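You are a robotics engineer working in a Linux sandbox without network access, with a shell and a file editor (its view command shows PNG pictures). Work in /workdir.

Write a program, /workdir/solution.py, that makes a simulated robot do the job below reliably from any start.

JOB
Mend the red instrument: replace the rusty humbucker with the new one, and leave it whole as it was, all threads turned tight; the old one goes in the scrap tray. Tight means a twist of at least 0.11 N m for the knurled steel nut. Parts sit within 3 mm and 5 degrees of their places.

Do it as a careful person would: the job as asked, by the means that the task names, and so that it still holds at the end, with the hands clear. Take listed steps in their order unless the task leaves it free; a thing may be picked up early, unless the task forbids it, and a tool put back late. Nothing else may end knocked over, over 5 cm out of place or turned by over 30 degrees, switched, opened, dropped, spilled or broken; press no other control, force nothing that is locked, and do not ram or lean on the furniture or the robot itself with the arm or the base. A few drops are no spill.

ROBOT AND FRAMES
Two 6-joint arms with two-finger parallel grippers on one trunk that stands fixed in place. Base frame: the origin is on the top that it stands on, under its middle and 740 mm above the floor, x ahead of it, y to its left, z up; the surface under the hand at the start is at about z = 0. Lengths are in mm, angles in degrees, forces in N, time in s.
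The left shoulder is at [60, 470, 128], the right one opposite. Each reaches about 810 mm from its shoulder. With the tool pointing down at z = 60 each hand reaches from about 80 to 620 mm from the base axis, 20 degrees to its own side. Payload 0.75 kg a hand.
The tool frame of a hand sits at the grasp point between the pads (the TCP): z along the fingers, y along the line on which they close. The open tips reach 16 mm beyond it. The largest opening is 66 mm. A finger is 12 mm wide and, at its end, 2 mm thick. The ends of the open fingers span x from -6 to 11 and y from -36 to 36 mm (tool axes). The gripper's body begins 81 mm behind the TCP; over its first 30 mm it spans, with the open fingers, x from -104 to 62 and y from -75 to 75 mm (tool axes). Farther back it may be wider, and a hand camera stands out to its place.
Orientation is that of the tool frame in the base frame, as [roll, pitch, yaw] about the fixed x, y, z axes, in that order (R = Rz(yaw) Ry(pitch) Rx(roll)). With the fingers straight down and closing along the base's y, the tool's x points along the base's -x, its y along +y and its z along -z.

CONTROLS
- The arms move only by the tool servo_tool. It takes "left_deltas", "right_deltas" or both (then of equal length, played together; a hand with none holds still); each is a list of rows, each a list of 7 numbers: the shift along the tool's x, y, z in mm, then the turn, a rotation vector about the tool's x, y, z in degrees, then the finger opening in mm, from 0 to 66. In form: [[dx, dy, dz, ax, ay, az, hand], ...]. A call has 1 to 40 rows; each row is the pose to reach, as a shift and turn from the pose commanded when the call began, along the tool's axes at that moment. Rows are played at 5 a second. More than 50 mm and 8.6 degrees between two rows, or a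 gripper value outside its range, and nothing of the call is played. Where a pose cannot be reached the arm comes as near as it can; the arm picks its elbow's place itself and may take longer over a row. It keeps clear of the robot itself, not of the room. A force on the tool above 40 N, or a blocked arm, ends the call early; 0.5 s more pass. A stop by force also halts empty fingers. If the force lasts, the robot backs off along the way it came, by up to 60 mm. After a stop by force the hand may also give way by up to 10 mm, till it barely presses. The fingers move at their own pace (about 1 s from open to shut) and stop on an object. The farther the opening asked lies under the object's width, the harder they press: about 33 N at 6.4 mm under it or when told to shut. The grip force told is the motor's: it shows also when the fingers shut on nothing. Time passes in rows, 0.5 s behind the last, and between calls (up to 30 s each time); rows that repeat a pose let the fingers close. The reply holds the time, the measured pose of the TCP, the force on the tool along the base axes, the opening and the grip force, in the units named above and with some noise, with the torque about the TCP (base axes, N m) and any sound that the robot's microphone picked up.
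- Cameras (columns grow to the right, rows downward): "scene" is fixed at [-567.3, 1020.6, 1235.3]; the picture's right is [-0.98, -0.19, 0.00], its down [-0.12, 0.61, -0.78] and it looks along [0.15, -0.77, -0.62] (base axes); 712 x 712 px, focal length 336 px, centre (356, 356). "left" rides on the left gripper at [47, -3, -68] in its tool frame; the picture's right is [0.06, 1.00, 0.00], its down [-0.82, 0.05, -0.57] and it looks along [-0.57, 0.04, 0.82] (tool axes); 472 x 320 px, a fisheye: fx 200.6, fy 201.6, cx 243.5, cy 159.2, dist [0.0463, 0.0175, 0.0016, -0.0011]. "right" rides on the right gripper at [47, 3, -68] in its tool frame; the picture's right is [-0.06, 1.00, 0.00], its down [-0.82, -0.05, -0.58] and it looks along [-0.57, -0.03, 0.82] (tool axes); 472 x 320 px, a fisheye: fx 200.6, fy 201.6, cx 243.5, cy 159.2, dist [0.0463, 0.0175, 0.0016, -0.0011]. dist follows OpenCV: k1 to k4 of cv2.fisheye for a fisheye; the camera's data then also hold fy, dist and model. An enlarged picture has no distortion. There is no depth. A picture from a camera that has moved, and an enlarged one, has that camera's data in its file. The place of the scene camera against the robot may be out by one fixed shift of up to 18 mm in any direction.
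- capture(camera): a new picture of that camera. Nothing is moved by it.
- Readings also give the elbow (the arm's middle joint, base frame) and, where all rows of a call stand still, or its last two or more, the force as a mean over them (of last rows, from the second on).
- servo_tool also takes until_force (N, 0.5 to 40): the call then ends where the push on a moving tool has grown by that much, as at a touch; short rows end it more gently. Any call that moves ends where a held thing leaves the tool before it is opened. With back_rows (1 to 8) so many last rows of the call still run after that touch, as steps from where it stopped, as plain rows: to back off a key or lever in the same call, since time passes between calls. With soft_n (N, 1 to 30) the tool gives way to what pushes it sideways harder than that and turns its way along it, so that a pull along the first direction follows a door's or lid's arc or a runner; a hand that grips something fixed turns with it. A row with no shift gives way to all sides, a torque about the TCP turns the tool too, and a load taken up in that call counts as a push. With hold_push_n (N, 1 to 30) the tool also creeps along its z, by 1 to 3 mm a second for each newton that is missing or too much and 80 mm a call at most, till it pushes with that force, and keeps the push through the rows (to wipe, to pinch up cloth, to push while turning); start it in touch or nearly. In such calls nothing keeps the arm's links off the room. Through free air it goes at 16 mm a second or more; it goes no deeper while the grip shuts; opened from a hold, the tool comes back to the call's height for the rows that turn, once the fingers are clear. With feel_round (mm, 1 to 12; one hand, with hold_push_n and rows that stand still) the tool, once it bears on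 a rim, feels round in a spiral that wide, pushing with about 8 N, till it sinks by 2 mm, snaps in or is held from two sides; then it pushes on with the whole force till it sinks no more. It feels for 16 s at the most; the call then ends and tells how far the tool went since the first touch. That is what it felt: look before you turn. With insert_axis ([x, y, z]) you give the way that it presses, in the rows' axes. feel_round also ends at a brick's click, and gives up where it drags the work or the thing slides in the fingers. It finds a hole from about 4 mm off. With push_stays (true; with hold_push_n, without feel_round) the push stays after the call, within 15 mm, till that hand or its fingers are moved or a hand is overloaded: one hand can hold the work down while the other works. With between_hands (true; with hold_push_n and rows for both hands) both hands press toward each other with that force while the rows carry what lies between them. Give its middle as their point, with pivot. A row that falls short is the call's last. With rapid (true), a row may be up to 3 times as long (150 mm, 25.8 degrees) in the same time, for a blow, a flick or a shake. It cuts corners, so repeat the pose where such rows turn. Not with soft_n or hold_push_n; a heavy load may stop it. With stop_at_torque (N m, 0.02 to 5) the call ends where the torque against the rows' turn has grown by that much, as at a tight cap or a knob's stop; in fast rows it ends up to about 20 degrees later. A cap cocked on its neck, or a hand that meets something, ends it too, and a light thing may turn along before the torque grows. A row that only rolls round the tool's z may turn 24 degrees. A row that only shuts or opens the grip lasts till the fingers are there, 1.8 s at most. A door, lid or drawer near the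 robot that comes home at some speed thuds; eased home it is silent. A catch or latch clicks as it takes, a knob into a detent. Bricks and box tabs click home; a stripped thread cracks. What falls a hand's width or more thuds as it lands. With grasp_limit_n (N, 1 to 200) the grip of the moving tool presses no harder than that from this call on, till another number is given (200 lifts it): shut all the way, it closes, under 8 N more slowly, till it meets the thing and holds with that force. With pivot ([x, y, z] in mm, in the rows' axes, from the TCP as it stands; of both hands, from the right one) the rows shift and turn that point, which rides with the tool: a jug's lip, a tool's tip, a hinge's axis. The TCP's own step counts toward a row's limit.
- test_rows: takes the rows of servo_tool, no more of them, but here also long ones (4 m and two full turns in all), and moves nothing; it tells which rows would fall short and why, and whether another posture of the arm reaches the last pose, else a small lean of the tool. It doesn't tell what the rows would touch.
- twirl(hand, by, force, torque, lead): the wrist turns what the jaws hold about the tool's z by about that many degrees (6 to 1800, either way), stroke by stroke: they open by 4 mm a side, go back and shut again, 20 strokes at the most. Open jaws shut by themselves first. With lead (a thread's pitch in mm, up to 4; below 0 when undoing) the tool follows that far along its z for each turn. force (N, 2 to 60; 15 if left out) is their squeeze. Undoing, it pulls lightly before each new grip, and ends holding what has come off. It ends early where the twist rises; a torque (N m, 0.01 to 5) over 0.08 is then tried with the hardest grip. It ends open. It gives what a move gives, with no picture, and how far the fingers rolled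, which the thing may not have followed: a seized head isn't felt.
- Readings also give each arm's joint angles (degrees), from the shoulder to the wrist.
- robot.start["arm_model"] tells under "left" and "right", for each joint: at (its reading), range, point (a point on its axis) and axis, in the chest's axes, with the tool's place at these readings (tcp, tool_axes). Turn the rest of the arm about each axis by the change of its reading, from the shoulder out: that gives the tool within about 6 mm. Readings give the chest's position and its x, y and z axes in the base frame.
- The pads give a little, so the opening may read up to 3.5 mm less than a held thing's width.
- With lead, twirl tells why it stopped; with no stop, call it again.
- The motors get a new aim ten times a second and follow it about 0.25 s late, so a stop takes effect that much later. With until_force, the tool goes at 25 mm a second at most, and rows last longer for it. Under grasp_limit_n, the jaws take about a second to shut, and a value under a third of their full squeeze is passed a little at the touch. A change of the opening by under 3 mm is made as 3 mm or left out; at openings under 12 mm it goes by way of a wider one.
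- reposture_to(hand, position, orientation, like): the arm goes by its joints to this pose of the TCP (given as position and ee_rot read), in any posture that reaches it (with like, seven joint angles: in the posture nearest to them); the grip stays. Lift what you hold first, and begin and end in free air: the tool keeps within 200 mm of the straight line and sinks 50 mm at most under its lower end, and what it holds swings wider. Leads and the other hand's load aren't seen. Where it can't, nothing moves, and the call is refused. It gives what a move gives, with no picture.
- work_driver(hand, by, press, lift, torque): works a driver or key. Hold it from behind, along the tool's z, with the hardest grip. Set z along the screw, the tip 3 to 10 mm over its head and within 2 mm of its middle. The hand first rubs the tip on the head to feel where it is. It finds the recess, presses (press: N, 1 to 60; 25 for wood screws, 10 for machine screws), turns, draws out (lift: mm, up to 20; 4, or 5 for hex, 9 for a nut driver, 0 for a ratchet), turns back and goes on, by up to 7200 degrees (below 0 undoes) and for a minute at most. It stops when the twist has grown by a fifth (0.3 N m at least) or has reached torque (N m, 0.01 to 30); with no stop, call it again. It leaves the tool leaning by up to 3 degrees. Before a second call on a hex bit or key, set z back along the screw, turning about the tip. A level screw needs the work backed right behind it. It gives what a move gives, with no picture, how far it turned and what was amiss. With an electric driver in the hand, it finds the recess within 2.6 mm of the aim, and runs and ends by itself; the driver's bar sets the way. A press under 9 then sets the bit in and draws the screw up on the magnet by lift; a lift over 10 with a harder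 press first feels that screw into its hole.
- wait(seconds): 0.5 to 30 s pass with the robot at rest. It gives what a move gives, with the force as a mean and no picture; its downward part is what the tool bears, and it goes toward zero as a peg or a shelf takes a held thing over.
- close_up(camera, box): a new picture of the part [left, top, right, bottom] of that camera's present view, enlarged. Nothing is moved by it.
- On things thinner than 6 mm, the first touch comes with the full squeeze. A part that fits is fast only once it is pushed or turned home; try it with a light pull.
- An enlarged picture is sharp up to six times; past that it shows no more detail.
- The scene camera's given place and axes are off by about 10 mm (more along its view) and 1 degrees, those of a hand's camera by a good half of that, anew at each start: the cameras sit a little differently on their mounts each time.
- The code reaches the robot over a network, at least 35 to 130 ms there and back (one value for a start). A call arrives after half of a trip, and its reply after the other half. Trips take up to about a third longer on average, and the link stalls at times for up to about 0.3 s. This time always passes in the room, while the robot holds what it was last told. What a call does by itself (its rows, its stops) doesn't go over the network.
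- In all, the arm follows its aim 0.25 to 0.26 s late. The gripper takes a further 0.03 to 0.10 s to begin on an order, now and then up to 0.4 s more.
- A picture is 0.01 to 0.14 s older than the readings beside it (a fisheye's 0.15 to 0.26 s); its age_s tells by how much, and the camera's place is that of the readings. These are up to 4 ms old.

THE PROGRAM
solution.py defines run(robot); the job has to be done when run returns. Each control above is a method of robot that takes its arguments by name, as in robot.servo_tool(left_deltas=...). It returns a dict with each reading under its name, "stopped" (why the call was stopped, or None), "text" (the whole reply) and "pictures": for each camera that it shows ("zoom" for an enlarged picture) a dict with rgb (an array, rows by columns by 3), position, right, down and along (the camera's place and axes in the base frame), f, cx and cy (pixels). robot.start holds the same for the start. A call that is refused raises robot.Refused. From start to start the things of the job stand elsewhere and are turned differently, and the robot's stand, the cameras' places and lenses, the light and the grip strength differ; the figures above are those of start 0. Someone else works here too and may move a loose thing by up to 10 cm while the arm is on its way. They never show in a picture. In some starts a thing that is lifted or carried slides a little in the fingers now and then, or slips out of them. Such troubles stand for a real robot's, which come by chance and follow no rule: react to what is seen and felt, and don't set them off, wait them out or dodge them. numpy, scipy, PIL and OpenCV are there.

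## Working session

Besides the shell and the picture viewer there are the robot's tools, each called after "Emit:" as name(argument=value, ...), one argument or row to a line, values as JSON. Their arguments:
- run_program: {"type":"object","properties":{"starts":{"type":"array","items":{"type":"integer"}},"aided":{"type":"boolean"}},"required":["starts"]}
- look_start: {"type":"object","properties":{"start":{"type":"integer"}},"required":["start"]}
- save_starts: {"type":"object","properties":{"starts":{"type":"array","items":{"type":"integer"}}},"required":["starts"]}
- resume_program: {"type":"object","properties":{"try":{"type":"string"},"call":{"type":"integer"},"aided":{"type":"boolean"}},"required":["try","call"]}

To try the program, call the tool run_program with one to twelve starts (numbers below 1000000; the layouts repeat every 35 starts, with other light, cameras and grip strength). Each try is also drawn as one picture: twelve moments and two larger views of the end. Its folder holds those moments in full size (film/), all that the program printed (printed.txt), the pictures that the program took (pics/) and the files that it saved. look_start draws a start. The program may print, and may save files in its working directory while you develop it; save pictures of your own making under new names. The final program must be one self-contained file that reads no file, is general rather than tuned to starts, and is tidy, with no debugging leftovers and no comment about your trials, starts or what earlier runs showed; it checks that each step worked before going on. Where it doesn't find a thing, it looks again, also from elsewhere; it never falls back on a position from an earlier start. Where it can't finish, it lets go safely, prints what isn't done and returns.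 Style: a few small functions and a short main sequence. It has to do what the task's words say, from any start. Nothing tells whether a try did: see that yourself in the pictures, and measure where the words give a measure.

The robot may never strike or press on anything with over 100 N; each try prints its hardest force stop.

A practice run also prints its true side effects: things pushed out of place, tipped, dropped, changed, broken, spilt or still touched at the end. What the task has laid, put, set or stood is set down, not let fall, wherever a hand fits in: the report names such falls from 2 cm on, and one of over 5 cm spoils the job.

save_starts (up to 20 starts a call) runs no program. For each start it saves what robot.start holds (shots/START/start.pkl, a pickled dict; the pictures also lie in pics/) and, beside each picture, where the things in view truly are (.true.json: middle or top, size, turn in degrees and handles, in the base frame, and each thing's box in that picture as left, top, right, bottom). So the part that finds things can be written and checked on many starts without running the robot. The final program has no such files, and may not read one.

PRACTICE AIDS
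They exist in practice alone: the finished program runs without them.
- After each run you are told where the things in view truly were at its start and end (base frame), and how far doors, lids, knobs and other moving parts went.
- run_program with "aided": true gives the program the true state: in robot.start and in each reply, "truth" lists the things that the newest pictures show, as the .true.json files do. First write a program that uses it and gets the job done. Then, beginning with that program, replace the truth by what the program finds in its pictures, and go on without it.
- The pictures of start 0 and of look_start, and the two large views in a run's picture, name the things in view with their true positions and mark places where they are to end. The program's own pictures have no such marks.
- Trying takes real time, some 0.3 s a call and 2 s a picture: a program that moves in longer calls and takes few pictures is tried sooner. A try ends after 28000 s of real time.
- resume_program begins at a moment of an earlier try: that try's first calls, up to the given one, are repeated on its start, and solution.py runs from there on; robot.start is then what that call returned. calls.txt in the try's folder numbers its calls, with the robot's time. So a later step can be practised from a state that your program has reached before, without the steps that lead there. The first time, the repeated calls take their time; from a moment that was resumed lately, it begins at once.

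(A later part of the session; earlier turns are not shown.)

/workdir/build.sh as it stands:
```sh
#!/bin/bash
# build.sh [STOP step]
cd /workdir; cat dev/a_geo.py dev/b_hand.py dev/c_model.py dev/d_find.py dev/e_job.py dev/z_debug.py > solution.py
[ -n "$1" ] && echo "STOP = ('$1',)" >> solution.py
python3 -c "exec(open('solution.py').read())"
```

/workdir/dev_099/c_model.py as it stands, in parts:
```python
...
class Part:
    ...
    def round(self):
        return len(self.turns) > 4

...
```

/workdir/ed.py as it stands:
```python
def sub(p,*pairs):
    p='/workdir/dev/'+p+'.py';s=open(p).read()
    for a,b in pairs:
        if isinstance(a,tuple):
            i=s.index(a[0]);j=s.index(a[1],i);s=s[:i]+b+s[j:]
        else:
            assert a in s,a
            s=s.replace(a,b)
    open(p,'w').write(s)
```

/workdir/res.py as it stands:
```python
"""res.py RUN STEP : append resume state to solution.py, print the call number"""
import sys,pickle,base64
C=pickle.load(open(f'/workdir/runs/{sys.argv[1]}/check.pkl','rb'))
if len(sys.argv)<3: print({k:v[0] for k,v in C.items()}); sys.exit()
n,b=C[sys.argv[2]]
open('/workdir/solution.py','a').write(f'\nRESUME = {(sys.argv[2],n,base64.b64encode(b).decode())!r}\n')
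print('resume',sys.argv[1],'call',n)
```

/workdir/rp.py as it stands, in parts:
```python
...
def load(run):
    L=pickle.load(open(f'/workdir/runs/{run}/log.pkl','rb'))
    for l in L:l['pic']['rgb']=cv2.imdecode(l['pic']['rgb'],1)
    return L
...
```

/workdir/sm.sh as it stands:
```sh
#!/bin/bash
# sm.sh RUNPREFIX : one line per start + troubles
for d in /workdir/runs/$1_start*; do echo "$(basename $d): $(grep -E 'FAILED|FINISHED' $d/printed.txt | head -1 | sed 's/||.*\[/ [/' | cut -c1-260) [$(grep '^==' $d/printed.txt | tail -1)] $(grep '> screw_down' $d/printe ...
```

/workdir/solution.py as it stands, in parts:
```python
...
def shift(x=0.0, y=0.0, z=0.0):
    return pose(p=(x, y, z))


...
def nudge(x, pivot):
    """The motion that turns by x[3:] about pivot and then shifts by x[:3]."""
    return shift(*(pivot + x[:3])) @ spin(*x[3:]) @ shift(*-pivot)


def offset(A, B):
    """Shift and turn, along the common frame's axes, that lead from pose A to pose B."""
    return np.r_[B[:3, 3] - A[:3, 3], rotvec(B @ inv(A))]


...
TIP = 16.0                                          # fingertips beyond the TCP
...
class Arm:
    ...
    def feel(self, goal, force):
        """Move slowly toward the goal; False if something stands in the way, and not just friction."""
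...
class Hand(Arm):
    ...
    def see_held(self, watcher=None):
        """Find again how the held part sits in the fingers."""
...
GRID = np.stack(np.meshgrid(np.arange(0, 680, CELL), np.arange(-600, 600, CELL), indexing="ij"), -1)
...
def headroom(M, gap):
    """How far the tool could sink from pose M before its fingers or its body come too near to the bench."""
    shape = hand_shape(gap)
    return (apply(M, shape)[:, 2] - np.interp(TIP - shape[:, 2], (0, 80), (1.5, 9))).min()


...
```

Emit:
run_program(
  starts=[285,286,287,288,289,290,291,292,293,294,295,296],
)

```text
start 285: the program ran to its end; ended at 1531 s after 1220 calls; force stops 0; side effects: none; picture: runs/102_start285/film.png
truly, at the start (base frame, mm): new humbucker middle [272.0, -349.0, 14.0], turned -124.0 degrees; scratch plate middle [349.0, 17.0, 58.0], turned -90.0 degrees; knurled steel nut middle [277.0, 65.0, 56.0], turned -90.0 degrees; knurled steel nut middle [270.0, 15.0, 56.0], turned -90.0 degrees; knurled steel nut middle [266.0, -33.0, 56.0], turned -90.0 degrees; dome knob middle [277.0, 65.0, 71.0], turned -90.0 degrees; dome knob middle [270.0, 15.0, 71.0], turned -90.0 degrees; rusty humbucker middle [366.0, -13.0, 50.0], turned -90.0 degrees; scrap tray top [410.0, -416.0, 4.0], turned -94.0 degrees; bass neck middle [415.0, 566.0, 13.0], turned -90.0 degrees; bass tuner middle [204.0, 440.0, 28.0], turned -88.0 degrees; bass tuner middle [201.0, 555.0, 28.0], turned -94.0 degrees; bass tuner middle [202.0, 325.0, 28.0], turned -92.0 degrees; bass tuner middle [204.0, 670.0, 28.0], turned -87.0 degrees; leaflet middle [605.0, 757.0, 133.0], turned -90.0 degrees; scrap tray middle [410.0, -416.0, 15.0], turned -94.0 degrees
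truly, at the end (base frame, mm): new humbucker middle [366.0, -13.0, 50.0], turned -90.0 degrees; scratch plate middle [350.0, 16.0, 58.0], turned -90.0 degrees; knurled steel nut middle [277.0, 65.0, 56.0], turned -95.0 degrees; knurled steel nut middle [270.0, 15.0, 56.0], turned -123.0 degrees; knurled steel nut middle [266.0, -33.0, 56.0], turned -116.0 degrees; dome knob middle [277.0, 65.0, 71.0], turned -104.0 degrees; dome knob middle [270.0, 15.0, 71.0], turned -60.0 degrees; rusty humbucker middle [399.0, -414.0, 18.0], turned 178.0 degrees; scrap tray top [410.0, -416.0, 4.0], turned -94.0 degrees; bass tuner middle [202.0, 325.0, 28.0], turned -92.0 degrees; scrap tray middle [410.0, -416.0, 15.0], turned -94.0 degrees; bass tuner middle [204.0, 440.0, 28.0], turned -88.0 degrees; leaflet middle [610.0, -142.0, 133.0], turned -93.0 degrees; bass neck middle [415.0, 566.0, 13.0], turned -90.0 degrees; bass tuner middle [201.0, 555.0, 28.0], turned -94.0 degrees; folded teal t-shirt middle [324.0, -648.0, 31.0], turned -89.0 degrees
Nut 1 is tight, with a twist of 0.20 N m.
Nut 2 is tight, with a twist of 0.20 N m.
Nut 3 is tight, with a twist of 0.21 N m.
Trying again: the knob slipped out of the fingers
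The humbucker is replaced and the instrument is whole again.

start 286: the program ran to its end; ended at 1448 s after 1206 calls; force stops 0; side effects: none; picture: runs/102_start286/film.png
truly, at the start (base frame, mm): new humbucker middle [273.0, -289.0, 14.0], turned 98.0 degrees; scratch plate middle [349.0, 17.0, 58.0], turned -90.0 degrees; knurled steel nut middle [277.0, 65.0, 56.0], turned -90.0 degrees; knurled steel nut middle [270.0, 15.0, 56.0], turned -90.0 degrees; knurled steel nut middle [266.0, -33.0, 56.0], turned -90.0 degrees; dome knob middle [277.0, 65.0, 71.0], turned -90.0 degrees; dome knob middle [270.0, 15.0, 71.0], turned -90.0 degrees; rusty humbucker middle [366.0, -13.0, 50.0], turned -90.0 degrees; scrap tray top [364.0, -426.0, 4.0], turned -88.0 degrees; scrap tray middle [364.0, -426.0, 15.0], turned -88.0 degrees; bass tuner middle [202.0, 325.0, 28.0], turned -92.0 degrees; leaflet middle [617.0, -191.0, 133.0], turned -93.0 degrees
truly, at the end (base frame, mm): new humbucker middle [367.0, -13.0, 50.0], turned 90.0 degrees; scratch plate middle [350.0, 16.0, 58.0], turned -90.0 degrees; knurled steel nut middle [277.0, 65.0, 56.0], turned -117.0 degrees; knurled steel nut middle [270.0, 15.0, 56.0], turned -142.0 degrees; knurled steel nut middle [266.0, -33.0, 56.0], turned -111.0 degrees; dome knob middle [277.0, 65.0, 71.0], turned -95.0 degrees; dome knob middle [270.0, 15.0, 71.0], turned -93.0 degrees; rusty humbucker middle [355.0, -424.0, 18.0], turned -178.0 degrees; scrap tray top [364.0, -426.0, 4.0], turned -88.0 degrees; bass tuner middle [202.0, 325.0, 28.0], turned -92.0 degrees; scrap tray middle [364.0, -426.0, 15.0], turned -88.0 degrees; bass tuner middle [204.0, 440.0, 28.0], turned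 -88.0 degrees; leaflet middle [617.0, -191.0, 133.0], turned -93.0 degrees; bass neck middle [415.0, 566.0, 13.0], turned -90.0 degrees; bass tuner middle [201.0, 555.0, 28.0], turned -94.0 degrees; folded teal t-shirt middle [324.0, -648.0, 31.0], turned -89.0 degrees
Nut 1 is tight, with a twist of 0.20 N m.
Nut 2 is tight, with a twist of 0.19 N m.
Nut 3 is tight, with a twist of 0.20 N m.
The humbucker is replaced and the instrument is whole again.

start 287: the program ran to its end; ended at 1414 s after 1187 calls; force stops 0; side effects: none; picture: runs/102_start287/film.png
truly, at the start (base frame, mm): new humbucker middle [124.0, -292.0, 14.0], turned 105.0 degrees; scratch plate middle [349.0, 17.0, 58.0], turned -90.0 degrees; knurled steel nut middle [277.0, 65.0, 56.0], turned -90.0 degrees; knurled steel nut middle [270.0, 15.0, 56.0], turned -90.0 degrees; knurled steel nut middle [266.0, -33.0, 56.0], turned -90.0 degrees; dome knob middle [277.0, 65.0, 71.0], turned -90.0 degrees; dome knob middle [270.0, 15.0, 71.0], turned -90.0 degrees; rusty humbucker middle [366.0, -13.0, 50.0], turned -90.0 degrees; scrap tray top [527.0, -414.0, 4.0], turned -91.0 degrees; bass neck middle [415.0, 566.0, 13.0], turned -90.0 degrees; bass tuner middle [204.0, 440.0, 28.0], turned -88.0 degrees; scrap tray middle [527.0, -414.0, 15.0], turned -91.0 degrees; bass tuner middle [201.0, 555.0, 28.0], turned -94.0 degrees; bass tuner middle [202.0, 325.0, 28.0], turned -92.0 degrees; folded teal t-shirt middle [324.0, -648.0, 31.0], turned -89.0 degrees; folded teal t-shirt middle [327.0, -644.0, 10.0], turned -91.0 degrees
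truly, at the end (base frame, mm): new humbucker middle [366.0, -13.0, 50.0], turned 90.0 degrees; scratch plate middle [349.0, 16.0, 58.0], turned -91.0 degrees; knurled steel nut middle [277.0, 65.0, 56.0], turned -91.0 degrees; knurled steel nut middle [270.0, 15.0, 56.0], turned -151.0 degrees; knurled steel nut middle [266.0, -33.0, 56.0], turned -93.0 degrees; dome knob middle [277.0, 65.0, 71.0], turned -94.0 degrees; dome knob middle [270.0, 15.0, 71.0], turned -98.0 degrees; rusty humbucker middle [513.0, -416.0, 18.0], turned 179.0 degrees; scrap tray top [527.0, -414.0, 4.0], turned -91.0 degrees; bass tuner middle [202.0, 325.0, 28.0], turned -92.0 degrees; bass tuner middle [204.0, 440.0, 28.0], turned -88.0 degrees; scrap tray middle [527.0, -414.0, 15.0], turned -91.0 degrees; bass neck middle [415.0, 566.0, 13.0], turned -90.0 degrees; bass tuner middle [201.0, 555.0, 28.0], turned -94.0 degrees; leaflet middle [610.0, -67.0, 133.0], turned -90.0 degrees; folded teal t-shirt middle [324.0, -648.0, 31.0], turned -89.0 degrees
Nut 1 is tight, with a twist of 0.20 N m.
Nut 2 is tight, with a twist of 0.21 N m.
Nut 3 is tight, with a twist of 0.18 N m.
The humbucker is replaced and the instrument is whole again.

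start 288: the program ran to its end; ended at 804 s after 588 calls; force stops 0; side effects: none; picture: runs/102_start288/film.png
truly, at the start (base frame, mm): new humbucker middle [77.0, -312.0, 14.0], turned -51.0 degrees; scratch plate middle [349.0, 17.0, 58.0], turned -90.0 degrees; knurled steel nut middle [277.0, 65.0, 56.0], turned -90.0 degrees; knurled steel nut middle [266.0, -33.0, 56.0], turned -90.0 degrees; dome knob middle [277.0, 65.0, 71.0], turned -90.0 degrees; dome knob middle [270.0, 15.0, 71.0], turned -90.0 degrees; rusty humbucker middle [366.0, -13.0, 50.0], turned -90.0 degrees; scrap tray top [362.0, -382.0, 4.0], turned -111.0 degrees; scrap tray middle [362.0, -382.0, 15.0], turned -111.0 degrees; leaflet middle [622.0, -113.0, 133.0], turned -89.0 degrees; bass tuner middle [202.0, 325.0, 28.0], turned -92.0 degrees
truly, at the end (base frame, mm): new humbucker middle [77.0, -312.0, 14.0], turned -51.0 degrees; scratch plate middle [311.0, 220.0, 39.0], turned -92.0 degrees; knurled steel nut middle [201.0, 217.0, 4.0], turned -59.0 degrees; dome knob middle [243.0, 179.0, 9.0], turned -93.0 degrees; dome knob middle [290.0, 163.0, 9.0], turned -94.0 degrees; rusty humbucker middle [351.0, -382.0, 18.0], turned 162.0 degrees; scrap tray top [362.0, -382.0, 4.0], turned -111.0 degrees; scrap tray middle [362.0, -382.0, 15.0], turned -111.0 degrees; bass tuner middle [202.0, 325.0, 28.0], turned -92.0 degrees; folded teal t-shirt middle [324.0, -648.0, 31.0], turned -89.0 degrees; folded teal t-shirt middle [327.0, -644.0, 10.0], turned -91.0 degrees; bass tuner middle [204.0, 440.0, 28.0], turned -88.0 degrees; bass neck middle [415.0, 566.0, 13.0], turned -90.0 degrees; leaflet middle [622.0, -113.0, 133.0], turned -89.0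 degrees; bass tuner middle [201.0, 555.0, 28.0], turned -94.0 degrees
Trying again: the rusty humbucker slipped out of the fingers
Trying again: the rusty humbucker cannot be set down there
Trying again: the rusty humbucker cannot be set down there
Trying again: the rusty humbucker cannot be set down there
Trying again: the rusty humbucker cannot be set down there
Trying again: the rusty humbucker cannot be set down there
Beginning the step again: the right hand does not get hold of the rusty humbucker
Trying again: the rusty humbucker cannot be set down there
Trying again: the rusty humbucker cannot be set down there
Trying again: the rusty humbucker cannot be set down there
Trying again: the rusty humbucker cannot be set down there
Trying again: the rusty humbucker cannot be set down there
Trying again: the rusty humbucker cannot be set down there
Beginning the step again: the right hand does not get hold of the rusty humbucker
Trying again: the rusty humbucker cannot be set down there
Trying again: the rusty humbucker cannot be set down there
Trying again: the rusty humbucker cannot be set down there
Trying again: the rusty humbucker cannot be set down there
Trying again: the rusty humbucker cannot be set down there
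Trying again: the rusty humbucker cannot be set down there
Stopped: the right hand does not get hold of the rusty humbucker. Not done: lay the rusty humbucker in the scrap tray; set the new humbucker in; put the scratch plate back; do nut 1 up tight; do nut 2 up tight; do nut 3 up tight; push knob 1 on; push knob 2 on; clear the hands

start 289: the program ran to its end; ended at 1461 s after 1175 calls; force stops 0; side effects: none; picture: runs/102_start289/film.png
truly, at the start (base frame, mm): new humbucker middle [193.0, -332.0, 14.0], turned -2.0 degrees; scratch plate middle [349.0, 17.0, 58.0], turned -90.0 degrees; knurled steel nut middle [277.0, 65.0, 56.0], turned -90.0 degrees; knurled steel nut middle [270.0, 15.0, 56.0], turned -90.0 degrees; knurled steel nut middle [266.0, -33.0, 56.0], turned -90.0 degrees; dome knob middle [277.0, 65.0, 71.0], turned -90.0 degrees; dome knob middle [270.0, 15.0, 71.0], turned -90.0 degrees; rusty humbucker middle [366.0, -13.0, 50.0], turned -90.0 degrees; scrap tray top [357.0, -387.0, 4.0], turned -83.0 degrees; scrap tray middle [357.0, -387.0, 15.0], turned -83.0 degrees; folded teal t-shirt middle [324.0, -648.0, 31.0], turned -89.0 degrees; folded teal t-shirt middle [327.0, -644.0, 10.0], turned -91.0 degrees; leaflet middle [610.0, -165.0, 133.0], turned -95.0 degrees; bass tuner middle [202.0, 325.0, 28.0], turned -92.0 degrees
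truly, at the end (base frame, mm): new humbucker middle [366.0, -13.0, 50.0], turned -90.0 degrees; scratch plate middle [349.0, 17.0, 58.0], turned -90.0 degrees; knurled steel nut middle [277.0, 65.0, 56.0], turned -99.0 degrees; knurled steel nut middle [270.0, 15.0, 56.0], turned -167.0 degrees; knurled steel nut middle [266.0, -33.0, 56.0], turned -84.0 degrees; dome knob middle [277.0, 65.0, 71.0], turned -87.0 degrees; dome knob middle [270.0, 15.0, 71.0], turned -33.0 degrees; rusty humbucker middle [344.0, -391.0, 18.0], turned -173.0 degrees; scrap tray top [357.0, -387.0, 4.0], turned -83.0 degrees; scrap tray middle [357.0, -387.0, 15.0], turned -83.0 degrees; bass tuner middle [202.0, 325.0, 28.0], turned -92.0 degrees; bass tuner middle [204.0, 440.0, 28.0], turned -88.0 degrees; leaflet middle [610.0, -165.0, 133.0], turned -95.0 degrees; bass neck middle [415.0, 566.0, 13.0], turned -90.0 degrees; bass tuner middle [201.0, 555.0, 28.0], turned -94.0 degrees; folded teal t-shirt middle [324.0, -648.0, 31.0], turned -89.0 degrees
Nut 1 is tight, with a twist of 0.18 N m.
Nut 2 is tight, with a twist of 0.19 N m.
Nut 3 is tight, with a twist of 0.20 N m.
The humbucker is replaced and the instrument is whole again.

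start 290: the program ran to its end; ended at 1514 s after 1246 calls; force stops 0; side effects: none; picture: runs/102_start290/film.png
truly, at the start (base frame, mm): new humbucker middle [190.0, -351.0, 14.0], turned -70.0 degrees; scratch plate middle [349.0, 17.0, 58.0], turned -90.0 degrees; knurled steel nut middle [277.0, 65.0, 56.0], turned -90.0 degrees; knurled steel nut middle [270.0, 15.0, 56.0], turned -90.0 degrees; knurled steel nut middle [266.0, -33.0, 56.0], turned -90.0 degrees; dome knob middle [277.0, 65.0, 71.0], turned -90.0 degrees; dome knob middle [270.0, 15.0, 71.0], turned -90.0 degrees; rusty humbucker middle [366.0, -13.0, 50.0], turned -90.0 degrees; scrap tray top [377.0, -357.0, 4.0], turned -100.0 degrees; scrap tray middle [377.0, -357.0, 15.0], turned -100.0 degrees; leaflet middle [608.0, -133.0, 133.0], turned -89.0 degrees; bass tuner middle [202.0, 325.0, 28.0], turned -92.0 degrees; folded teal t-shirt middle [324.0, -648.0, 31.0], turned -89.0 degrees; folded teal t-shirt middle [327.0, -644.0, 10.0], turned -91.0 degrees
truly, at the end (base frame, mm): new humbucker middle [366.0, -13.0, 50.0], turned -90.0 degrees; scratch plate middle [349.0, 16.0, 58.0], turned -90.0 degrees; knurled steel nut middle [277.0, 65.0, 56.0], turned -96.0 degrees; knurled steel nut middle [270.0, 15.0, 56.0], turned -113.0 degrees; knurled steel nut middle [266.0, -33.0, 56.0], turned -100.0 degrees; dome knob middle [277.0, 65.0, 71.0], turned -82.0 degrees; dome knob middle [270.0, 15.0, 71.0], turned -89.0 degrees; rusty humbucker middle [365.0, -351.0, 18.0], turned 170.0 degrees; scrap tray top [377.0, -357.0, 4.0], turned -100.0 degrees; scrap tray middle [377.0, -357.0, 15.0], turned -100.0 degrees; bass tuner middle [202.0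, 325.0, 28.0], turned -92.0 degrees; bass tuner middle [204.0, 440.0, 28.0], turned -88.0 degrees; leaflet middle [608.0, -133.0, 133.0], turned -89.0 degrees; bass neck middle [415.0, 566.0, 13.0], turned -90.0 degrees; bass tuner middle [201.0, 555.0, 28.0], turned -94.0 degrees; folded teal t-shirt middle [324.0, -648.0, 31.0], turned -89.0 degrees
Nut 1 is tight, with a twist of 0.18 N m.
Nut 2 is tight, with a twist of 0.18 N m.
Nut 3 is tight, with a twist of 0.19 N m.
The humbucker is replaced and the instrument is whole again.

start 291: the program ran to its end; ended at 1507 s after 1274 calls; force stops 0; side effects: none; picture: runs/102_start291/film.png
truly, at the start (base frame, mm): new humbucker middle [215.0, -429.0, 14.0], turned 29.0 degrees; scratch plate middle [349.0, 17.0, 58.0], turned -90.0 degrees; knurled steel nut middle [277.0, 65.0, 56.0], turned -90.0 degrees; knurled steel nut middle [270.0, 15.0, 56.0], turned -90.0 degrees; knurled steel nut middle [266.0, -33.0, 56.0], turned -90.0 degrees; dome knob middle [277.0, 65.0, 71.0], turned -90.0 degrees; dome knob middle [270.0, 15.0, 71.0], turned -90.0 degrees; rusty humbucker middle [366.0, -13.0, 50.0], turned -90.0 degrees; scrap tray top [499.0, -393.0, 4.0], turned -92.0 degrees; bass neck middle [415.0, 566.0, 13.0], turned -90.0 degrees; bass tuner middle [204.0, 440.0, 28.0], turned -88.0 degrees; bass tuner middle [201.0, 555.0, 28.0], turned -94.0 degrees; bass tuner middle [202.0, 325.0, 28.0], turned -92.0 degrees; bass tuner middle [204.0, 670.0, 28.0], turned -87.0 degrees; leaflet middle [606.0, 757.0, 133.0], turned -90.0 degrees; scrap tray middle [499.0, -393.0, 15.0], turned -92.0 degrees
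truly, at the end (base frame, mm): new humbucker middle [366.0, -13.0, 50.0], turned 90.0 degrees; scratch plate middle [350.0, 16.0, 58.0], turned -90.0 degrees; knurled steel nut middle [277.0, 65.0, 56.0], turned -97.0 degrees; knurled steel nut middle [270.0, 15.0, 56.0], turned -110.0 degrees; knurled steel nut middle [266.0, -33.0, 56.0], turned -95.0 degrees; dome knob middle [277.0, 65.0, 71.0], turned -87.0 degrees; dome knob middle [270.0, 15.0, 71.0], turned -57.0 degrees; rusty humbucker middle [493.0, -389.0, 18.0], turned 179.0 degrees; scrap tray top [499.0, -393.0, 4.0], turned -92.0 degrees; bass tuner middle [202.0, 325.0, 28.0], turned -92.0 degrees; bass tuner middle [204.0, 440.0, 28.0], turned -88.0 degrees; scrap tray middle [499.0, -393.0, 15.0], turned -92.0 degrees; bass neck middle [415.0, 566.0, 13.0], turned -90.0 degrees; bass tuner middle [201.0, 555.0, 28.0], turned -94.0 degrees; leaflet middle [603.0, -25.0, 133.0], turned -89.0 degrees; folded teal t-shirt middle [324.0, -648.0, 31.0], turned -89.0 degrees
Nut 1 is tight, with a twist of 0.18 N m.
Nut 2 is tight, with a twist of 0.18 N m.
Nut 3 is tight, with a twist of 0.21 N m.
The humbucker is replaced and the instrument is whole again.

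start 292: the program ran to its end; ended at 1451 s after 1168 calls; force stops 0; side effects: none; picture: runs/102_start292/film.png
truly, at the start (base frame, mm): new humbucker middle [214.0, -368.0, 14.0], turned -77.0 degrees; scratch plate middle [349.0, 17.0, 58.0], turned -90.0 degrees; knurled steel nut middle [277.0, 65.0, 56.0], turned -90.0 degrees; knurled steel nut middle [266.0, -33.0, 56.0], turned -90.0 degrees; dome knob middle [277.0, 65.0, 71.0], turned -90.0 degrees; dome knob middle [270.0, 15.0, 71.0], turned -90.0 degrees; rusty humbucker middle [366.0, -13.0, 50.0], turned -90.0 degrees; scrap tray top [377.0, -353.0, 4.0], turned -67.0 degrees; scrap tray middle [377.0, -353.0, 15.0], turned -67.0 degrees; leaflet middle [618.0, -163.0, 133.0], turned -86.0 degrees; bass tuner middle [202.0, 325.0, 28.0], turned -92.0 degrees
truly, at the end (base frame, mm): new humbucker middle [366.0, -13.0, 50.0], turned -90.0 degrees; scratch plate middle [350.0, 16.0, 58.0], turned -90.0 degrees; knurled steel nut middle [277.0, 65.0, 56.0], turned -81.0 degrees; knurled steel nut middle [270.0, 15.0, 56.0], turned -98.0 degrees; knurled steel nut middle [266.0, -33.0, 56.0], turned -117.0 degrees; dome knob middle [277.0, 65.0, 71.0], turned -91.0 degrees; dome knob middle [270.0, 15.0, 71.0], turned -76.0 degrees; rusty humbucker middle [370.0, -354.0, 18.0], turned -157.0 degrees; scrap tray top [377.0, -353.0, 4.0], turned -67.0 degrees; scrap tray middle [377.0, -353.0, 15.0], turned -67.0 degrees; bass tuner middle [202.0, 325.0, 28.0], turned -92.0 degrees; bass tuner middle [204.0, 440.0, 28.0], turned -88.0 degrees; leaflet middle [618.0, -163.0, 133.0], turned -86.0 degrees; bass neck middle [415.0, 566.0, 13.0], turned -90.0 degrees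; bass tuner middle [201.0, 555.0, 28.0], turned -94.0 degrees; folded teal t-shirt middle [324.0, -648.0, 31.0], turned -89.0 degrees
Nut 1 is tight, with a twist of 0.21 N m.
Nut 2 is tight, with a twist of 0.19 N m.
Nut 3 is tight, with a twist of 0.21 N m.
The humbucker is replaced and the instrument is whole again.

start 293: the program ran to its end; ended at 1599 s after 1293 calls; force stops 0; side effects: none; picture: runs/102_start293/film.png
truly, at the start (base frame, mm): new humbucker middle [294.0, -349.0, 14.0], turned 15.0 degrees; scratch plate middle [349.0, 17.0, 58.0], turned -90.0 degrees; knurled steel nut middle [277.0, 65.0, 56.0], turned -90.0 degrees; knurled steel nut middle [270.0, 15.0, 56.0], turned -90.0 degrees; knurled steel nut middle [266.0, -33.0, 56.0], turned -90.0 degrees; dome knob middle [277.0, 65.0, 71.0], turned -90.0 degrees; dome knob middle [270.0, 15.0, 71.0], turned -90.0 degrees; rusty humbucker middle [366.0, -13.0, 50.0], turned -90.0 degrees; scrap tray top [431.0, -416.0, 4.0], turned -88.0 degrees; bass tuner middle [204.0, 440.0, 28.0], turned -88.0 degrees; bass neck middle [415.0, 566.0, 13.0], turned -90.0 degrees; bass tuner middle [201.0, 555.0, 28.0], turned -94.0 degrees; bass tuner middle [202.0, 325.0, 28.0], turned -92.0 degrees; scrap tray middle [431.0, -416.0, 15.0], turned -88.0 degrees; bass tuner middle [204.0, 670.0, 28.0], turned -87.0 degrees; leaflet middle [597.0, -64.0, 133.0], turned -87.0 degrees
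truly, at the end (base frame, mm): new humbucker middle [365.0, -13.0, 50.0], turned 90.0 degrees; scratch plate middle [349.0, 16.0, 58.0], turned -91.0 degrees; knurled steel nut middle [277.0, 65.0, 56.0], turned -106.0 degrees; knurled steel nut middle [270.0, 15.0, 56.0], turned -44.0 degrees; knurled steel nut middle [266.0, -33.0, 56.0], turned -90.0 degrees; dome knob middle [277.0, 65.0, 71.0], turned -81.0 degrees; dome knob middle [270.0, 15.0, 71.0], turned -30.0 degrees; rusty humbucker middle [423.0, -412.0, 18.0], turned -178.0 degrees; scrap tray top [431.0, -416.0, 4.0], turned -88.0 degrees; bass tuner middle [202.0, 325.0, 28.0], turned -92.0 degrees; scrap tray middle [431.0, -416.0, 15.0], turned -88.0 degrees; bass tuner middle [204.0, 440.0, 28.0], turned -88.0 degrees; bass neck middle [415.0, 566.0, 13.0], turned -90.0 degrees; bass tuner middle [201.0, 555.0, 28.0], turned -94.0 degrees; leaflet middle [597.0, -64.0, 133.0], turned -87.0 degrees; folded teal t-shirt middle [324.0, -648.0, 31.0], turned -89.0 degrees
Trying again: the scratch plate slipped out of the fingers
Nut 1 is tight, with a twist of 0.22 N m.
Nut 2 is tight, with a twist of 0.21 N m.
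Nut 3 is tight, with a twist of 0.19 N m.
The humbucker is replaced and the instrument is whole again.

start 294: the program ran to its end; ended at 1458 s after 1177 calls; force stops 0; side effects: none; picture: runs/102_start294/film.png
truly, at the start (base frame, mm): new humbucker middle [197.0, -245.0, 14.0], turned -88.0 degrees; scratch plate middle [349.0, 17.0, 58.0], turned -90.0 degrees; knurled steel nut middle [277.0, 65.0, 56.0], turned -90.0 degrees; knurled steel nut middle [270.0, 15.0, 56.0], turned -90.0 degrees; knurled steel nut middle [266.0, -33.0, 56.0], turned -90.0 degrees; dome knob middle [277.0, 65.0, 71.0], turned -90.0 degrees; dome knob middle [270.0, 15.0, 71.0], turned -90.0 degrees; rusty humbucker middle [366.0, -13.0, 50.0], turned -90.0 degrees; scrap tray top [368.0, -344.0, 4.0], turned -68.0 degrees; scrap tray middle [368.0, -344.0, 15.0], turned -68.0 degrees; leaflet middle [628.0, -213.0, 133.0], turned -92.0 degrees; bass tuner middle [202.0, 325.0, 28.0], turned -92.0 degrees; folded teal t-shirt middle [324.0, -648.0, 31.0], turned -89.0 degrees; folded teal t-shirt middle [327.0, -644.0, 10.0], turned -91.0 degrees
truly, at the end (base frame, mm): new humbucker middle [366.0, -13.0, 50.0], turned -90.0 degrees; scratch plate middle [349.0, 17.0, 58.0], turned -91.0 degrees; knurled steel nut middle [277.0, 65.0, 56.0], turned -113.0 degrees; knurled steel nut middle [270.0, 15.0, 56.0], turned -95.0 degrees; knurled steel nut middle [266.0, -33.0, 56.0], turned -99.0 degrees; dome knob middle [277.0, 65.0, 71.0], turned -93.0 degrees; dome knob middle [270.0, 15.0, 71.0], turned -94.0 degrees; rusty humbucker middle [357.0, -348.0, 18.0], turned -158.0 degrees; scrap tray top [368.0, -344.0, 4.0], turned -68.0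 degrees; scrap tray middle [368.0, -344.0, 15.0], turned -68.0 degrees; bass tuner middle [202.0, 325.0, 28.0], turned -92.0 degrees; bass tuner middle [204.0, 440.0, 28.0], turned -88.0 degrees; leaflet middle [628.0, -213.0, 133.0], turned -92.0 degrees; bass neck middle [415.0, 566.0, 13.0], turned -90.0 degrees; bass tuner middle [201.0, 555.0, 28.0], turned -94.0 degrees; folded teal t-shirt middle [324.0, -648.0, 31.0], turned -89.0 degrees
Nut 1 is tight, with a twist of 0.17 N m.
Nut 2 is tight, with a twist of 0.16 N m.
Nut 3 is tight, with a twist of 0.18 N m.
The humbucker is replaced and the instrument is whole again.

start 295: the program ran to its end; ended at 1553 s after 1308 calls; force stops 0; side effects: none; picture: runs/102_start295/film.png
truly, at the start (base frame, mm): new humbucker middle [86.0, -244.0, 14.0], turned -84.0 degrees; scratch plate middle [349.0, 17.0, 58.0], turned -90.0 degrees; knurled steel nut middle [277.0, 65.0, 56.0], turned -90.0 degrees; knurled steel nut middle [266.0, -33.0, 56.0], turned -90.0 degrees; dome knob middle [277.0, 65.0, 71.0], turned -90.0 degrees; dome knob middle [270.0, 15.0, 71.0], turned -90.0 degrees; rusty humbucker middle [366.0, -13.0, 50.0], turned -90.0 degrees; scrap tray top [361.0, -364.0, 4.0], turned -97.0 degrees; scrap tray middle [361.0, -364.0, 15.0], turned -97.0 degrees; bass tuner middle [202.0, 325.0, 28.0], turned -92.0 degrees; leaflet middle [629.0, -167.0, 133.0], turned -90.0 degrees
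truly, at the end (base frame, mm): new humbucker middle [366.0, -13.0, 50.0], turned -90.0 degrees; scratch plate middle [349.0, 15.0, 58.0], turned -90.0 degrees; knurled steel nut middle [277.0, 65.0, 56.0], turned -92.0 degrees; knurled steel nut middle [270.0, 15.0, 56.0], turned 160.0 degrees; knurled steel nut middle [266.0, -33.0, 56.0], turned -94.0 degrees; dome knob middle [277.0, 65.0, 71.0], turned -92.0 degrees; dome knob middle [270.0, 15.0, 71.0], turned -103.0 degrees; rusty humbucker middle [347.0, -364.0, 18.0], turned 173.0 degrees; scrap tray top [362.0, -364.0, 4.0], turned -97.0 degrees; scrap tray middle [362.0, -364.0, 15.0], turned -97.0 degrees; bass tuner middle [202.0, 325.0, 28.0], turned -92.0 degrees; bass tuner middle [204.0, 440.0, 28.0], turned -88.0 degrees; leaflet middle [629.0, -167.0, 133.0], turned -90.0 degrees; bass neck middle [415.0, 566.0, 13.0], turned -90.0 degrees; bass tuner middle [201.0, 555.0, 28.0], turned -94.0 degrees; folded teal t-shirt middle [324.0, -648.0, 31.0], turned -89.0 degrees
Trying again: the new humbucker is not where it was
Nut 1 is tight, with a twist of 0.18 N m.
Nut 2 is tight, with a twist of 0.21 N m.
Nut 3 is tight, with a twist of 0.18 N m.
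The humbucker is replaced and the instrument is whole again.

start 296: the program ran to its end; ended at 1852 s after 2581 calls; force stops 0; side effects: none; picture: runs/102_start296/film.png
truly, at the start (base frame, mm): new humbucker middle [287.0, -292.0, 14.0], turned -54.0 degrees; scratch plate middle [349.0, 17.0, 58.0], turned -90.0 degrees; knurled steel nut middle [277.0, 65.0, 56.0], turned -90.0 degrees; knurled steel nut middle [270.0, 15.0, 56.0], turned -90.0 degrees; knurled steel nut middle [266.0, -33.0, 56.0], turned -90.0 degrees; dome knob middle [277.0, 65.0, 71.0], turned -90.0 degrees; dome knob middle [270.0, 15.0, 71.0], turned -90.0 degrees; rusty humbucker middle [366.0, -13.0, 50.0], turned -90.0 degrees; scrap tray top [374.0, -420.0, 4.0], turned -96.0 degrees; scrap tray middle [374.0, -420.0, 15.0], turned -96.0 degrees; leaflet middle [598.0, -184.0, 133.0], turned -89.0 degrees; bass tuner middle [202.0, 325.0, 28.0], turned -92.0 degrees
truly, at the end (base frame, mm): new humbucker middle [366.0, -13.0, 50.0], turned -90.0 degrees; scratch plate middle [349.0, 16.0, 58.0], turned -90.0 degrees; knurled steel nut middle [277.0, 65.0, 56.0], turned -113.0 degrees; knurled steel nut middle [270.0, 15.0, 56.0], turned -95.0 degrees; knurled steel nut middle [266.0, -33.0, 56.0], turned -92.0 degrees; dome knob middle [277.0, 65.0, 71.0], turned -79.0 degrees; dome knob middle [270.0, 15.0, 71.0], turned 25.0 degrees; rusty humbucker middle [368.0, -419.0, 18.0], turned 174.0 degrees; scrap tray top [374.0, -421.0, 4.0], turned -96.0 degrees; bass tuner middle [202.0, 325.0, 28.0], turned -92.0 degrees; scrap tray middle [374.0, -421.0, 15.0], turned -96.0 degrees; bass tuner middle [204.0, 440.0, 28.0], turned -88.0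 degrees; leaflet middle [598.0, -184.0, 133.0], turned -89.0 degrees; bass neck middle [415.0, 566.0, 13.0], turned -90.0 degrees; bass tuner middle [201.0, 555.0, 28.0], turned -94.0 degrees; folded teal t-shirt middle [324.0, -648.0, 31.0], turned -89.0 degrees
Trying again: the knob slipped out of the fingers
Trying again: the knob slipped out of the fingers
Nut 1 is tight, with a twist of 0.18 N m.
Nut 2 is tight, with a twist of 0.18 N m.
Nut 3 is tight, with a twist of 0.18 N m.
Trying again: the knob is not where it was
The humbucker is replaced and the instrument is whole again.
```

```bash
cd /workdir
ls runs/102_start288/pics/*.png | sed 's/.*\///; s/_.*//' | sort -n | tail -45 | tr '\n' ' '; cat mont.py | head -20; ./build.sh new
```

```text
444 448 449 450 452 453 454 479 480 481 484 485 486 490 495 496 497 498 499 503 504 505 507 508 509 513 524 525 528 542 547 552 557 563 568 573 578 584 589 594 599 605 610 615 620 import pickle,cv2,numpy as np,sys
# mont.py RUN_startN id id ...  (suffix e = draw edges)
L=pickle.load(open(f'runs/{sys.argv[1]}/log.pkl','rb'))
out=[]
for a in sys.argv[2:]:
    e=L[int(a)]; im=cv2.imdecode(e['pic']['rgb'],1)[...,::-1].copy()
    im=cv2.resize(im,(400,400)); cv2.putText(im,a,(5,20),0,.7,(0,255,255),2); out.append(im)
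while len(out)%3: out.append(0*out[0])
cv2.imwrite('m.png',np.vstack([np.hstack(out[k:k+3]) for k in range(0,len(out),3)]))
```

Emit:
run_program(
  starts=[288],
  aided=true,
)

```text
start 288: the program ran to its end; ended at 586 s after 450 calls; force stops 0; side effects: scratch plate is still touched; picture: runs/103_start288/film.png
truly, at the start (base frame, mm): new humbucker middle [77.0, -312.0, 14.0], turned -51.0 degrees; scratch plate middle [349.0, 17.0, 58.0], turned -90.0 degrees; knurled steel nut middle [277.0, 65.0, 56.0], turned -90.0 degrees; knurled steel nut middle [266.0, -33.0, 56.0], turned -90.0 degrees; dome knob middle [277.0, 65.0, 71.0], turned -90.0 degrees; dome knob middle [270.0, 15.0, 71.0], turned -90.0 degrees; rusty humbucker middle [366.0, -13.0, 50.0], turned -90.0 degrees; scrap tray top [362.0, -382.0, 4.0], turned -111.0 degrees; scrap tray middle [362.0, -382.0, 15.0], turned -111.0 degrees; leaflet middle [622.0, -113.0, 133.0], turned -89.0 degrees; bass tuner middle [202.0, 325.0, 28.0], turned -92.0 degrees
truly, at the end (base frame, mm): new humbucker middle [77.0, -312.0, 14.0], turned -51.0 degrees; scratch plate middle [311.0, 227.0, 123.0], turned -91.0 degrees; knurled steel nut middle [202.0, 221.0, 4.0], turned -73.0 degrees; dome knob middle [242.0, 181.0, 9.0], turned -93.0 degrees; dome knob middle [289.0, 169.0, 9.0], turned -95.0 degrees; rusty humbucker middle [345.0, -381.0, 18.0], turned 158.0 degrees; scrap tray top [362.0, -382.0, 4.0], turned -111.0 degrees; scrap tray middle [362.0, -382.0, 15.0], turned -111.0 degrees; bass tuner middle [202.0, 325.0, 28.0], turned -92.0 degrees; folded teal t-shirt middle [327.0, -644.0, 10.0], turned -91.0 degrees; folded teal t-shirt middle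 [324.0, -648.0, 31.0], turned -89.0 degrees; bass tuner middle [204.0, 440.0, 28.0], turned -88.0 degrees; bass neck middle [415.0, 566.0, 13.0], turned -90.0 degrees; leaflet middle [622.0, -113.0, 133.0], turned -89.0 degrees; bass tuner middle [201.0, 555.0, 28.0], turned -94.0 degrees
```

```bash
cd /workdir && cp solution_099.py solution.py; ./sm.sh 103 | cut -c1-200 | head -12; awk '/^== scrap/{p=1} p' runs/103_start288/printed.txt | grep -v '^$' | head -70 | cut -c1-190
```

```text
103_start288: FINISHED [== new call 450]  0 snaps 
== scrap call 405
 > choose_grasp rusty humbucker [360.  -18.7  36.   -0.    0. ] [ 0.  0.  0.  0. -0.  0.] 49.4
  r travel [360.  -18.7 136. ] miss [ 1.  -3.1  5.2] [ 0.6 -0.1 -0.4] gap 49.0 c407 
 > tune right sag [ 0.03 -1.   -0.94  0.05  0.31 -0.04] friction [0.09 0.81 0.34 0.12 0.25 0.19]
  r travel [360.  -18.7 129.5] miss [ 0.9 -1.8  0.6] [-0.   0.  -0.2] gap 49.0 c414 
   fit open_model #[89, 90] share 0.82 ev 8.7 d [4.22 6.22 4.  ] [ 1.58 -1.33 -2.13]
   fit open_model #[89, 90] share 0.82 ev 8.7 d [4.22 6.22 4.  ] [ 1.58 -1.34 -2.13]
 > fix True [-12.97  -3.59  -0.49   3.9    2.76   1.15]
   fit rusty_model #[91] share 0.95 ev 7.4 d [-0.62  0.4   0.35] [-0.03  0.54  0.15]
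  r travel [359.8 -18.2  86.3] miss [ 0.2 -2.  -3.9] [-0.4  0.3  0.2] gap 49.0 c418 
   fit open_model #[92, 93] share 0.76 ev 6.6 d [-1.55  0.61  0.24] [ 0.19 -0.76  0.69]
   fit open_model #[92, 93] share 0.76 ev 6.6 d [-1.6   0.6   0.28] [ 0.19 -0.83  0.69]
 > fix True [-11.38  -4.22  -0.79   3.74   3.57   0.42]
   fit rusty_model #[94] share 0.89 ev 6.5 d [ 0.66 -0.4  -0.67] [ 0.12  0.75 -0.13]
   fit rusty_model #[94] share 0.71 ev 3.9 d [0.08 0.01 0.04] [ 0.04 -0.33  0.04]
   fit rusty_model #[94] share 0.75 ev 4.4 d [ 0.1  -0.04 -0.12] [-0.12 -0.24  0.04]
  r feel [360.5 -18.7  69.2] miss [-0.1 -1.7 -4.6] [-0.4  0.3 -0. ] gap 49.0 c422 
  r home_in [360.5 -18.7  69.2] miss [ 0.7 -1.1  2. ] [-0.   0.  -0.1] gap 49.0 c423 
  r home_in [360.6 -18.7  69.2] miss [ 0.9 -0.5 -1.2] [ 0.1 -0.1 -0.1] gap 49.0 c424 
  r home_in [360.8 -19.2  70. ] miss [ 0.3 -0.2  0. ] [ 0.1  0.2 -0.2] gap 49.0 c425 
  r home_in [360.5 -18.7  69.2] miss [0.3 0.  2.6] [-0.1 -0.3 -0.1] gap 49.0 c426 
  r home_in [360.3 -18.6  69.2] miss [0.6 0.4 0.8] [ 0.3 -0.2 -0.1] gap 49.0 c427 
  r grip at [359.5 -18.9  68.6] j6 -57.5 F [-0.3, -1.1, -0.1] Tz 0.03 gap 37.4 c428 
  r take [359.5 -18.9  98.6] miss [1.2 1.5 6.4] [ 0.7 -0.6  0.1] gap 37.4 c429 
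   fit rusty_model #[95] share 0.93 ev 6.7 d [0.24 0.18 0.08] [ 0.14 -0.07  0.18]
 > see_held True [-1.48 -0.02 -0.53 -0.06 -0.54 -0.08]
  r rise [358.4 -20.2 136. ] miss [0.7 1.2 2.4] [ 0.3 -0.2  0.1] gap 37.4 c431 
  r travel [ 347.5 -379.7  136. ] miss [-1.3 -0.2 -4.7] [-0.3  0.9 -0.1] gap 37.4 c432 
 > tune right sag [-0.12 -0.79 -0.55  0.12  0.1   0.16] friction [0.09 0.62 0.46 0.15 0.2  0.16]
  r travel [ 347.5 -379.7  136. ] miss [ 0.   0.1 -0.5] [-0.1 -0.  -0.1] gap 37.4 c439 
   fit tray_model #[96] share 1.00 ev 4.6 d [-11.6   -8.31  -2.14] [-0.86  0.71  1.55]
  r travel [ 336.1 -388.    67.7] miss [-0.6 -0.3 -0.1] [ 0.1 -0.2  0. ] gap 37.4 c441 
  r feel [ 336.1 -388.    17.7] miss [ -0.7  -0.2 -19.5] [ 0.  -0.1  0.3] gap 37.4 c443 stopped in row 11 (right hand): the force on the tool changed by as much as was asked; the commanded p
  r feel [ 336.1 -388.    17.7] miss [ -0.   -0.1 -19.4] [-0.  -0.3  0.4] gap 37.4 c445 stopped in row 3 (right hand): the force on the tool changed by as much as was asked; the commanded po
  r feel [ 336.1 -388.    17.7] miss [ -0.5  -0.3 -19.2] [-0.2 -0.1  0.4] gap 37.4 c447 stopped in row 4 (right hand): the force on the tool changed by as much as was asked; the commanded po
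  r grip at [ 336.6 -387.5   36.9] j6 -133.8 F [2.7, 0.1, -1.9] Tz -0.01 gap 48.5 c448 
  r release [ 338.4 -386.8   76.9] miss [ 0. -0. -2.] [-0.1  0.2  0.1] gap 48.5 c449 
   fit rusty_model #[97] share 0.88 ev 6.3 d [-2.99 -1.53  2.43] [-0.63  3.58 -0.32]
   fit rusty_model #[97] share 0.72 ev 3.9 d [0.03 0.08 0.12] [ 0.07  0.04 -0.09]
   fit rusty_model #[97] share 0.74 ev 4.3 d [-0.01  0.02 -0.04] [ 0.13 -0.   -0.01]
== new call 450
FINISHED
. . . . . 
```

```bash
cd /workdir && rm -f m.png && python3 - <<'EOF'
import cv2,numpy as np,json
ids=[444,448,450,452,453,454,479,481,484,490,495,499,503,507,513,524,525,528,542,547]
out=[]
for i in ids:
    im=cv2.resize(cv2.imread(f'runs/102_start288/pics/{i:03d}_zoom.png'),(280,280));j=json.load(open(f'runs/102_start288/pics/{i:03d}_zoom.json'))
    cv2.putText(im,f"{i} {np.round(j['position']).astype(int).tolist()}",(3,16),0,.45,(0,255,255),1);out.append(im)
cv2.imwrite('m.png',np.vstack([np.hstack(out[k:k+5]) for k in range(0,20,5)]))
EOF
sed -n '410,530p' runs/102_start288/calls.txt | awk '{printf "%s:%s:%s ", $1,$2,substr($4,1,5)}' | fold -w 200
```

```text
410:538.6:servo 411:539.8:servo 412:540.8:servo 413:543.7:servo 414:545.3:servo 415:547.9:servo 416:548.7:repos 417:548.8:test_ 418:550.1:servo 419:551.5:servo 420:552.9:servo 421:554.2:servo 422:555.
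4:servo 423:555.9:test_ 424:559.1:servo 425:559.8:repos 426:559.9:test_ 427:561.4:servo 428:562.7:servo 429:564.1:servo 430:565.6:servo 431:566.8:servo 432:566.8:close 433:566.9:close 434:567.1:close 
435:568.8:servo 436:568.8:close 437:568.9:close 438:569.1:close 439:571.3:servo 440:572.3:servo 441:575.3:servo 442:575.4:close 443:577.7:servo 444:578.5:repos 445:579.6:servo 446:581.4:servo 447:581.
5:close 448:581.5:close 449:582.5:close 450:583.7:close 451:584.9:close 452:585.6:test_ 453:587.6:servo 454:588.7:servo 455:588.8:close 456:588.9:close 457:589.2:close 458:590.6:servo 459:590.7:close 
460:590.7:close 461:591.0:close 462:593.2:servo 463:594.2:servo 464:597.2:servo 465:597.2:close 466:598.9:servo 467:603.8:servo 468:604.6:repos 469:604.7:test_ 470:606.1:servo 471:607.5:servo 472:608.
9:servo 473:610.2:servo 474:611.4:servo 475:611.5:close 476:611.5:close 477:612.8:servo 478:614.0:servo 479:614.0:close 480:615.9:servo 481:619.2:servo 482:620.0:repos 483:621.2:servo 484:622.0:repos 
485:623.5:servo 486:624.3:repos 487:625.6:servo 488:626.4:repos 489:627.8:servo 490:630.3:servo 491:631.5:servo 492:631.7:close 493:633.5:servo 494:637.1:servo 495:639.7:servo 496:640.8:servo 497:640.
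9:close 498:642.7:servo 499:646.3:servo 500:648.9:servo 501:650.0:servo 502:650.1:close 503:651.9:servo 504:655.5:servo 505:658.0:servo 506:659.2:servo 507:659.3:close 508:661.1:servo 509:664.6:servo 
510:667.2:servo 511:668.4:servo 512:668.4:close 513:670.2:servo 514:673.8:servo 515:676.4:servo 516:677.6:servo 517:677.6:close 518:679.4:servo 519:683.0:servo 520:685.6:servo 521:686.8:servo 522:686.
8:close 523:688.6:servo 524:692.2:servo 525:694.8:servo 526:695.9:servo 527:696.0:close 528:697.8:servo 529:701.4:servo 530:703.9:servo 
```

View /workdir/m.png

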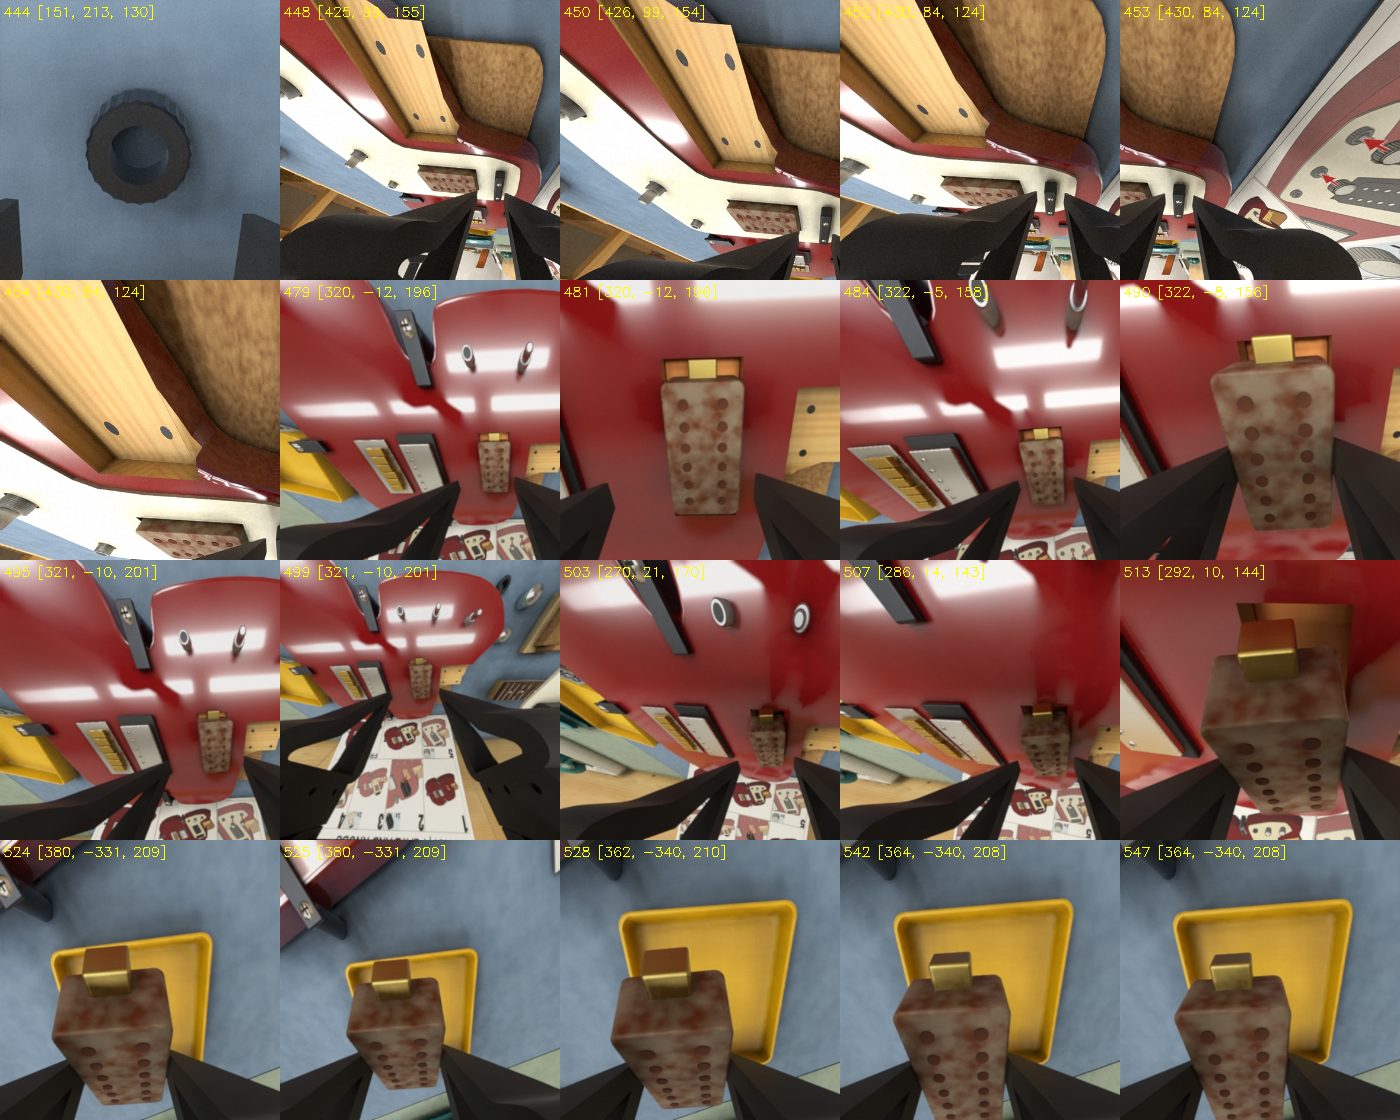

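```bash
cd /workdir && cat > e_tmp.py <<'EOF'
from ed import sub
sub('e_job',
 ("""        if hand.feel(shift(z=-20) @ goal, 6) or offset(goal, hand.pose)[2] > 15:
            self.barred |= norm(GRID - spot[:2, 3], axis=-1) < 40
""","""        unsupported = all(hand.feel(shift(z=-depth) @ goal, 6) for depth in (20, 40))
        height = offset(goal, hand.pose)[2]
        if not -10 < height < 15:                   # it may have tipped in the fingers
            hand.see_held()
        if unsupported or height > 15:
            self.barred |= norm(GRID - spot[:2, 3], axis=-1) < 40
"""))
EOF
PYTHONPATH=. python3 e_tmp.py && cat > pitch.sh <<'EOF'
#!/bin/bash
# pitch.sh PITCH SLIDE
cd /workdir; ./build.sh new; cat >> solution.py <<E
_grasps = grasps
def grasps(part, floor):
    if part.name != 'rusty humbucker': return _grasps(part, floor)
    g = part.pose @ shift(x=$2) @ part.grasp @ nudge(np.r_[0, 0, 0, 0, $1, 0], np.array([0, 0, TIP - 3]))
    return [(0, part.pose, shift(z=max(0, floor - headroom(g, part.width + 12))) @ g)]
E
python3 res.py 103_start288 scrap
EOF
chmod +x pitch.sh; ./pitch.sh -30 0
```

```text
resume 103_start288 call 405
```

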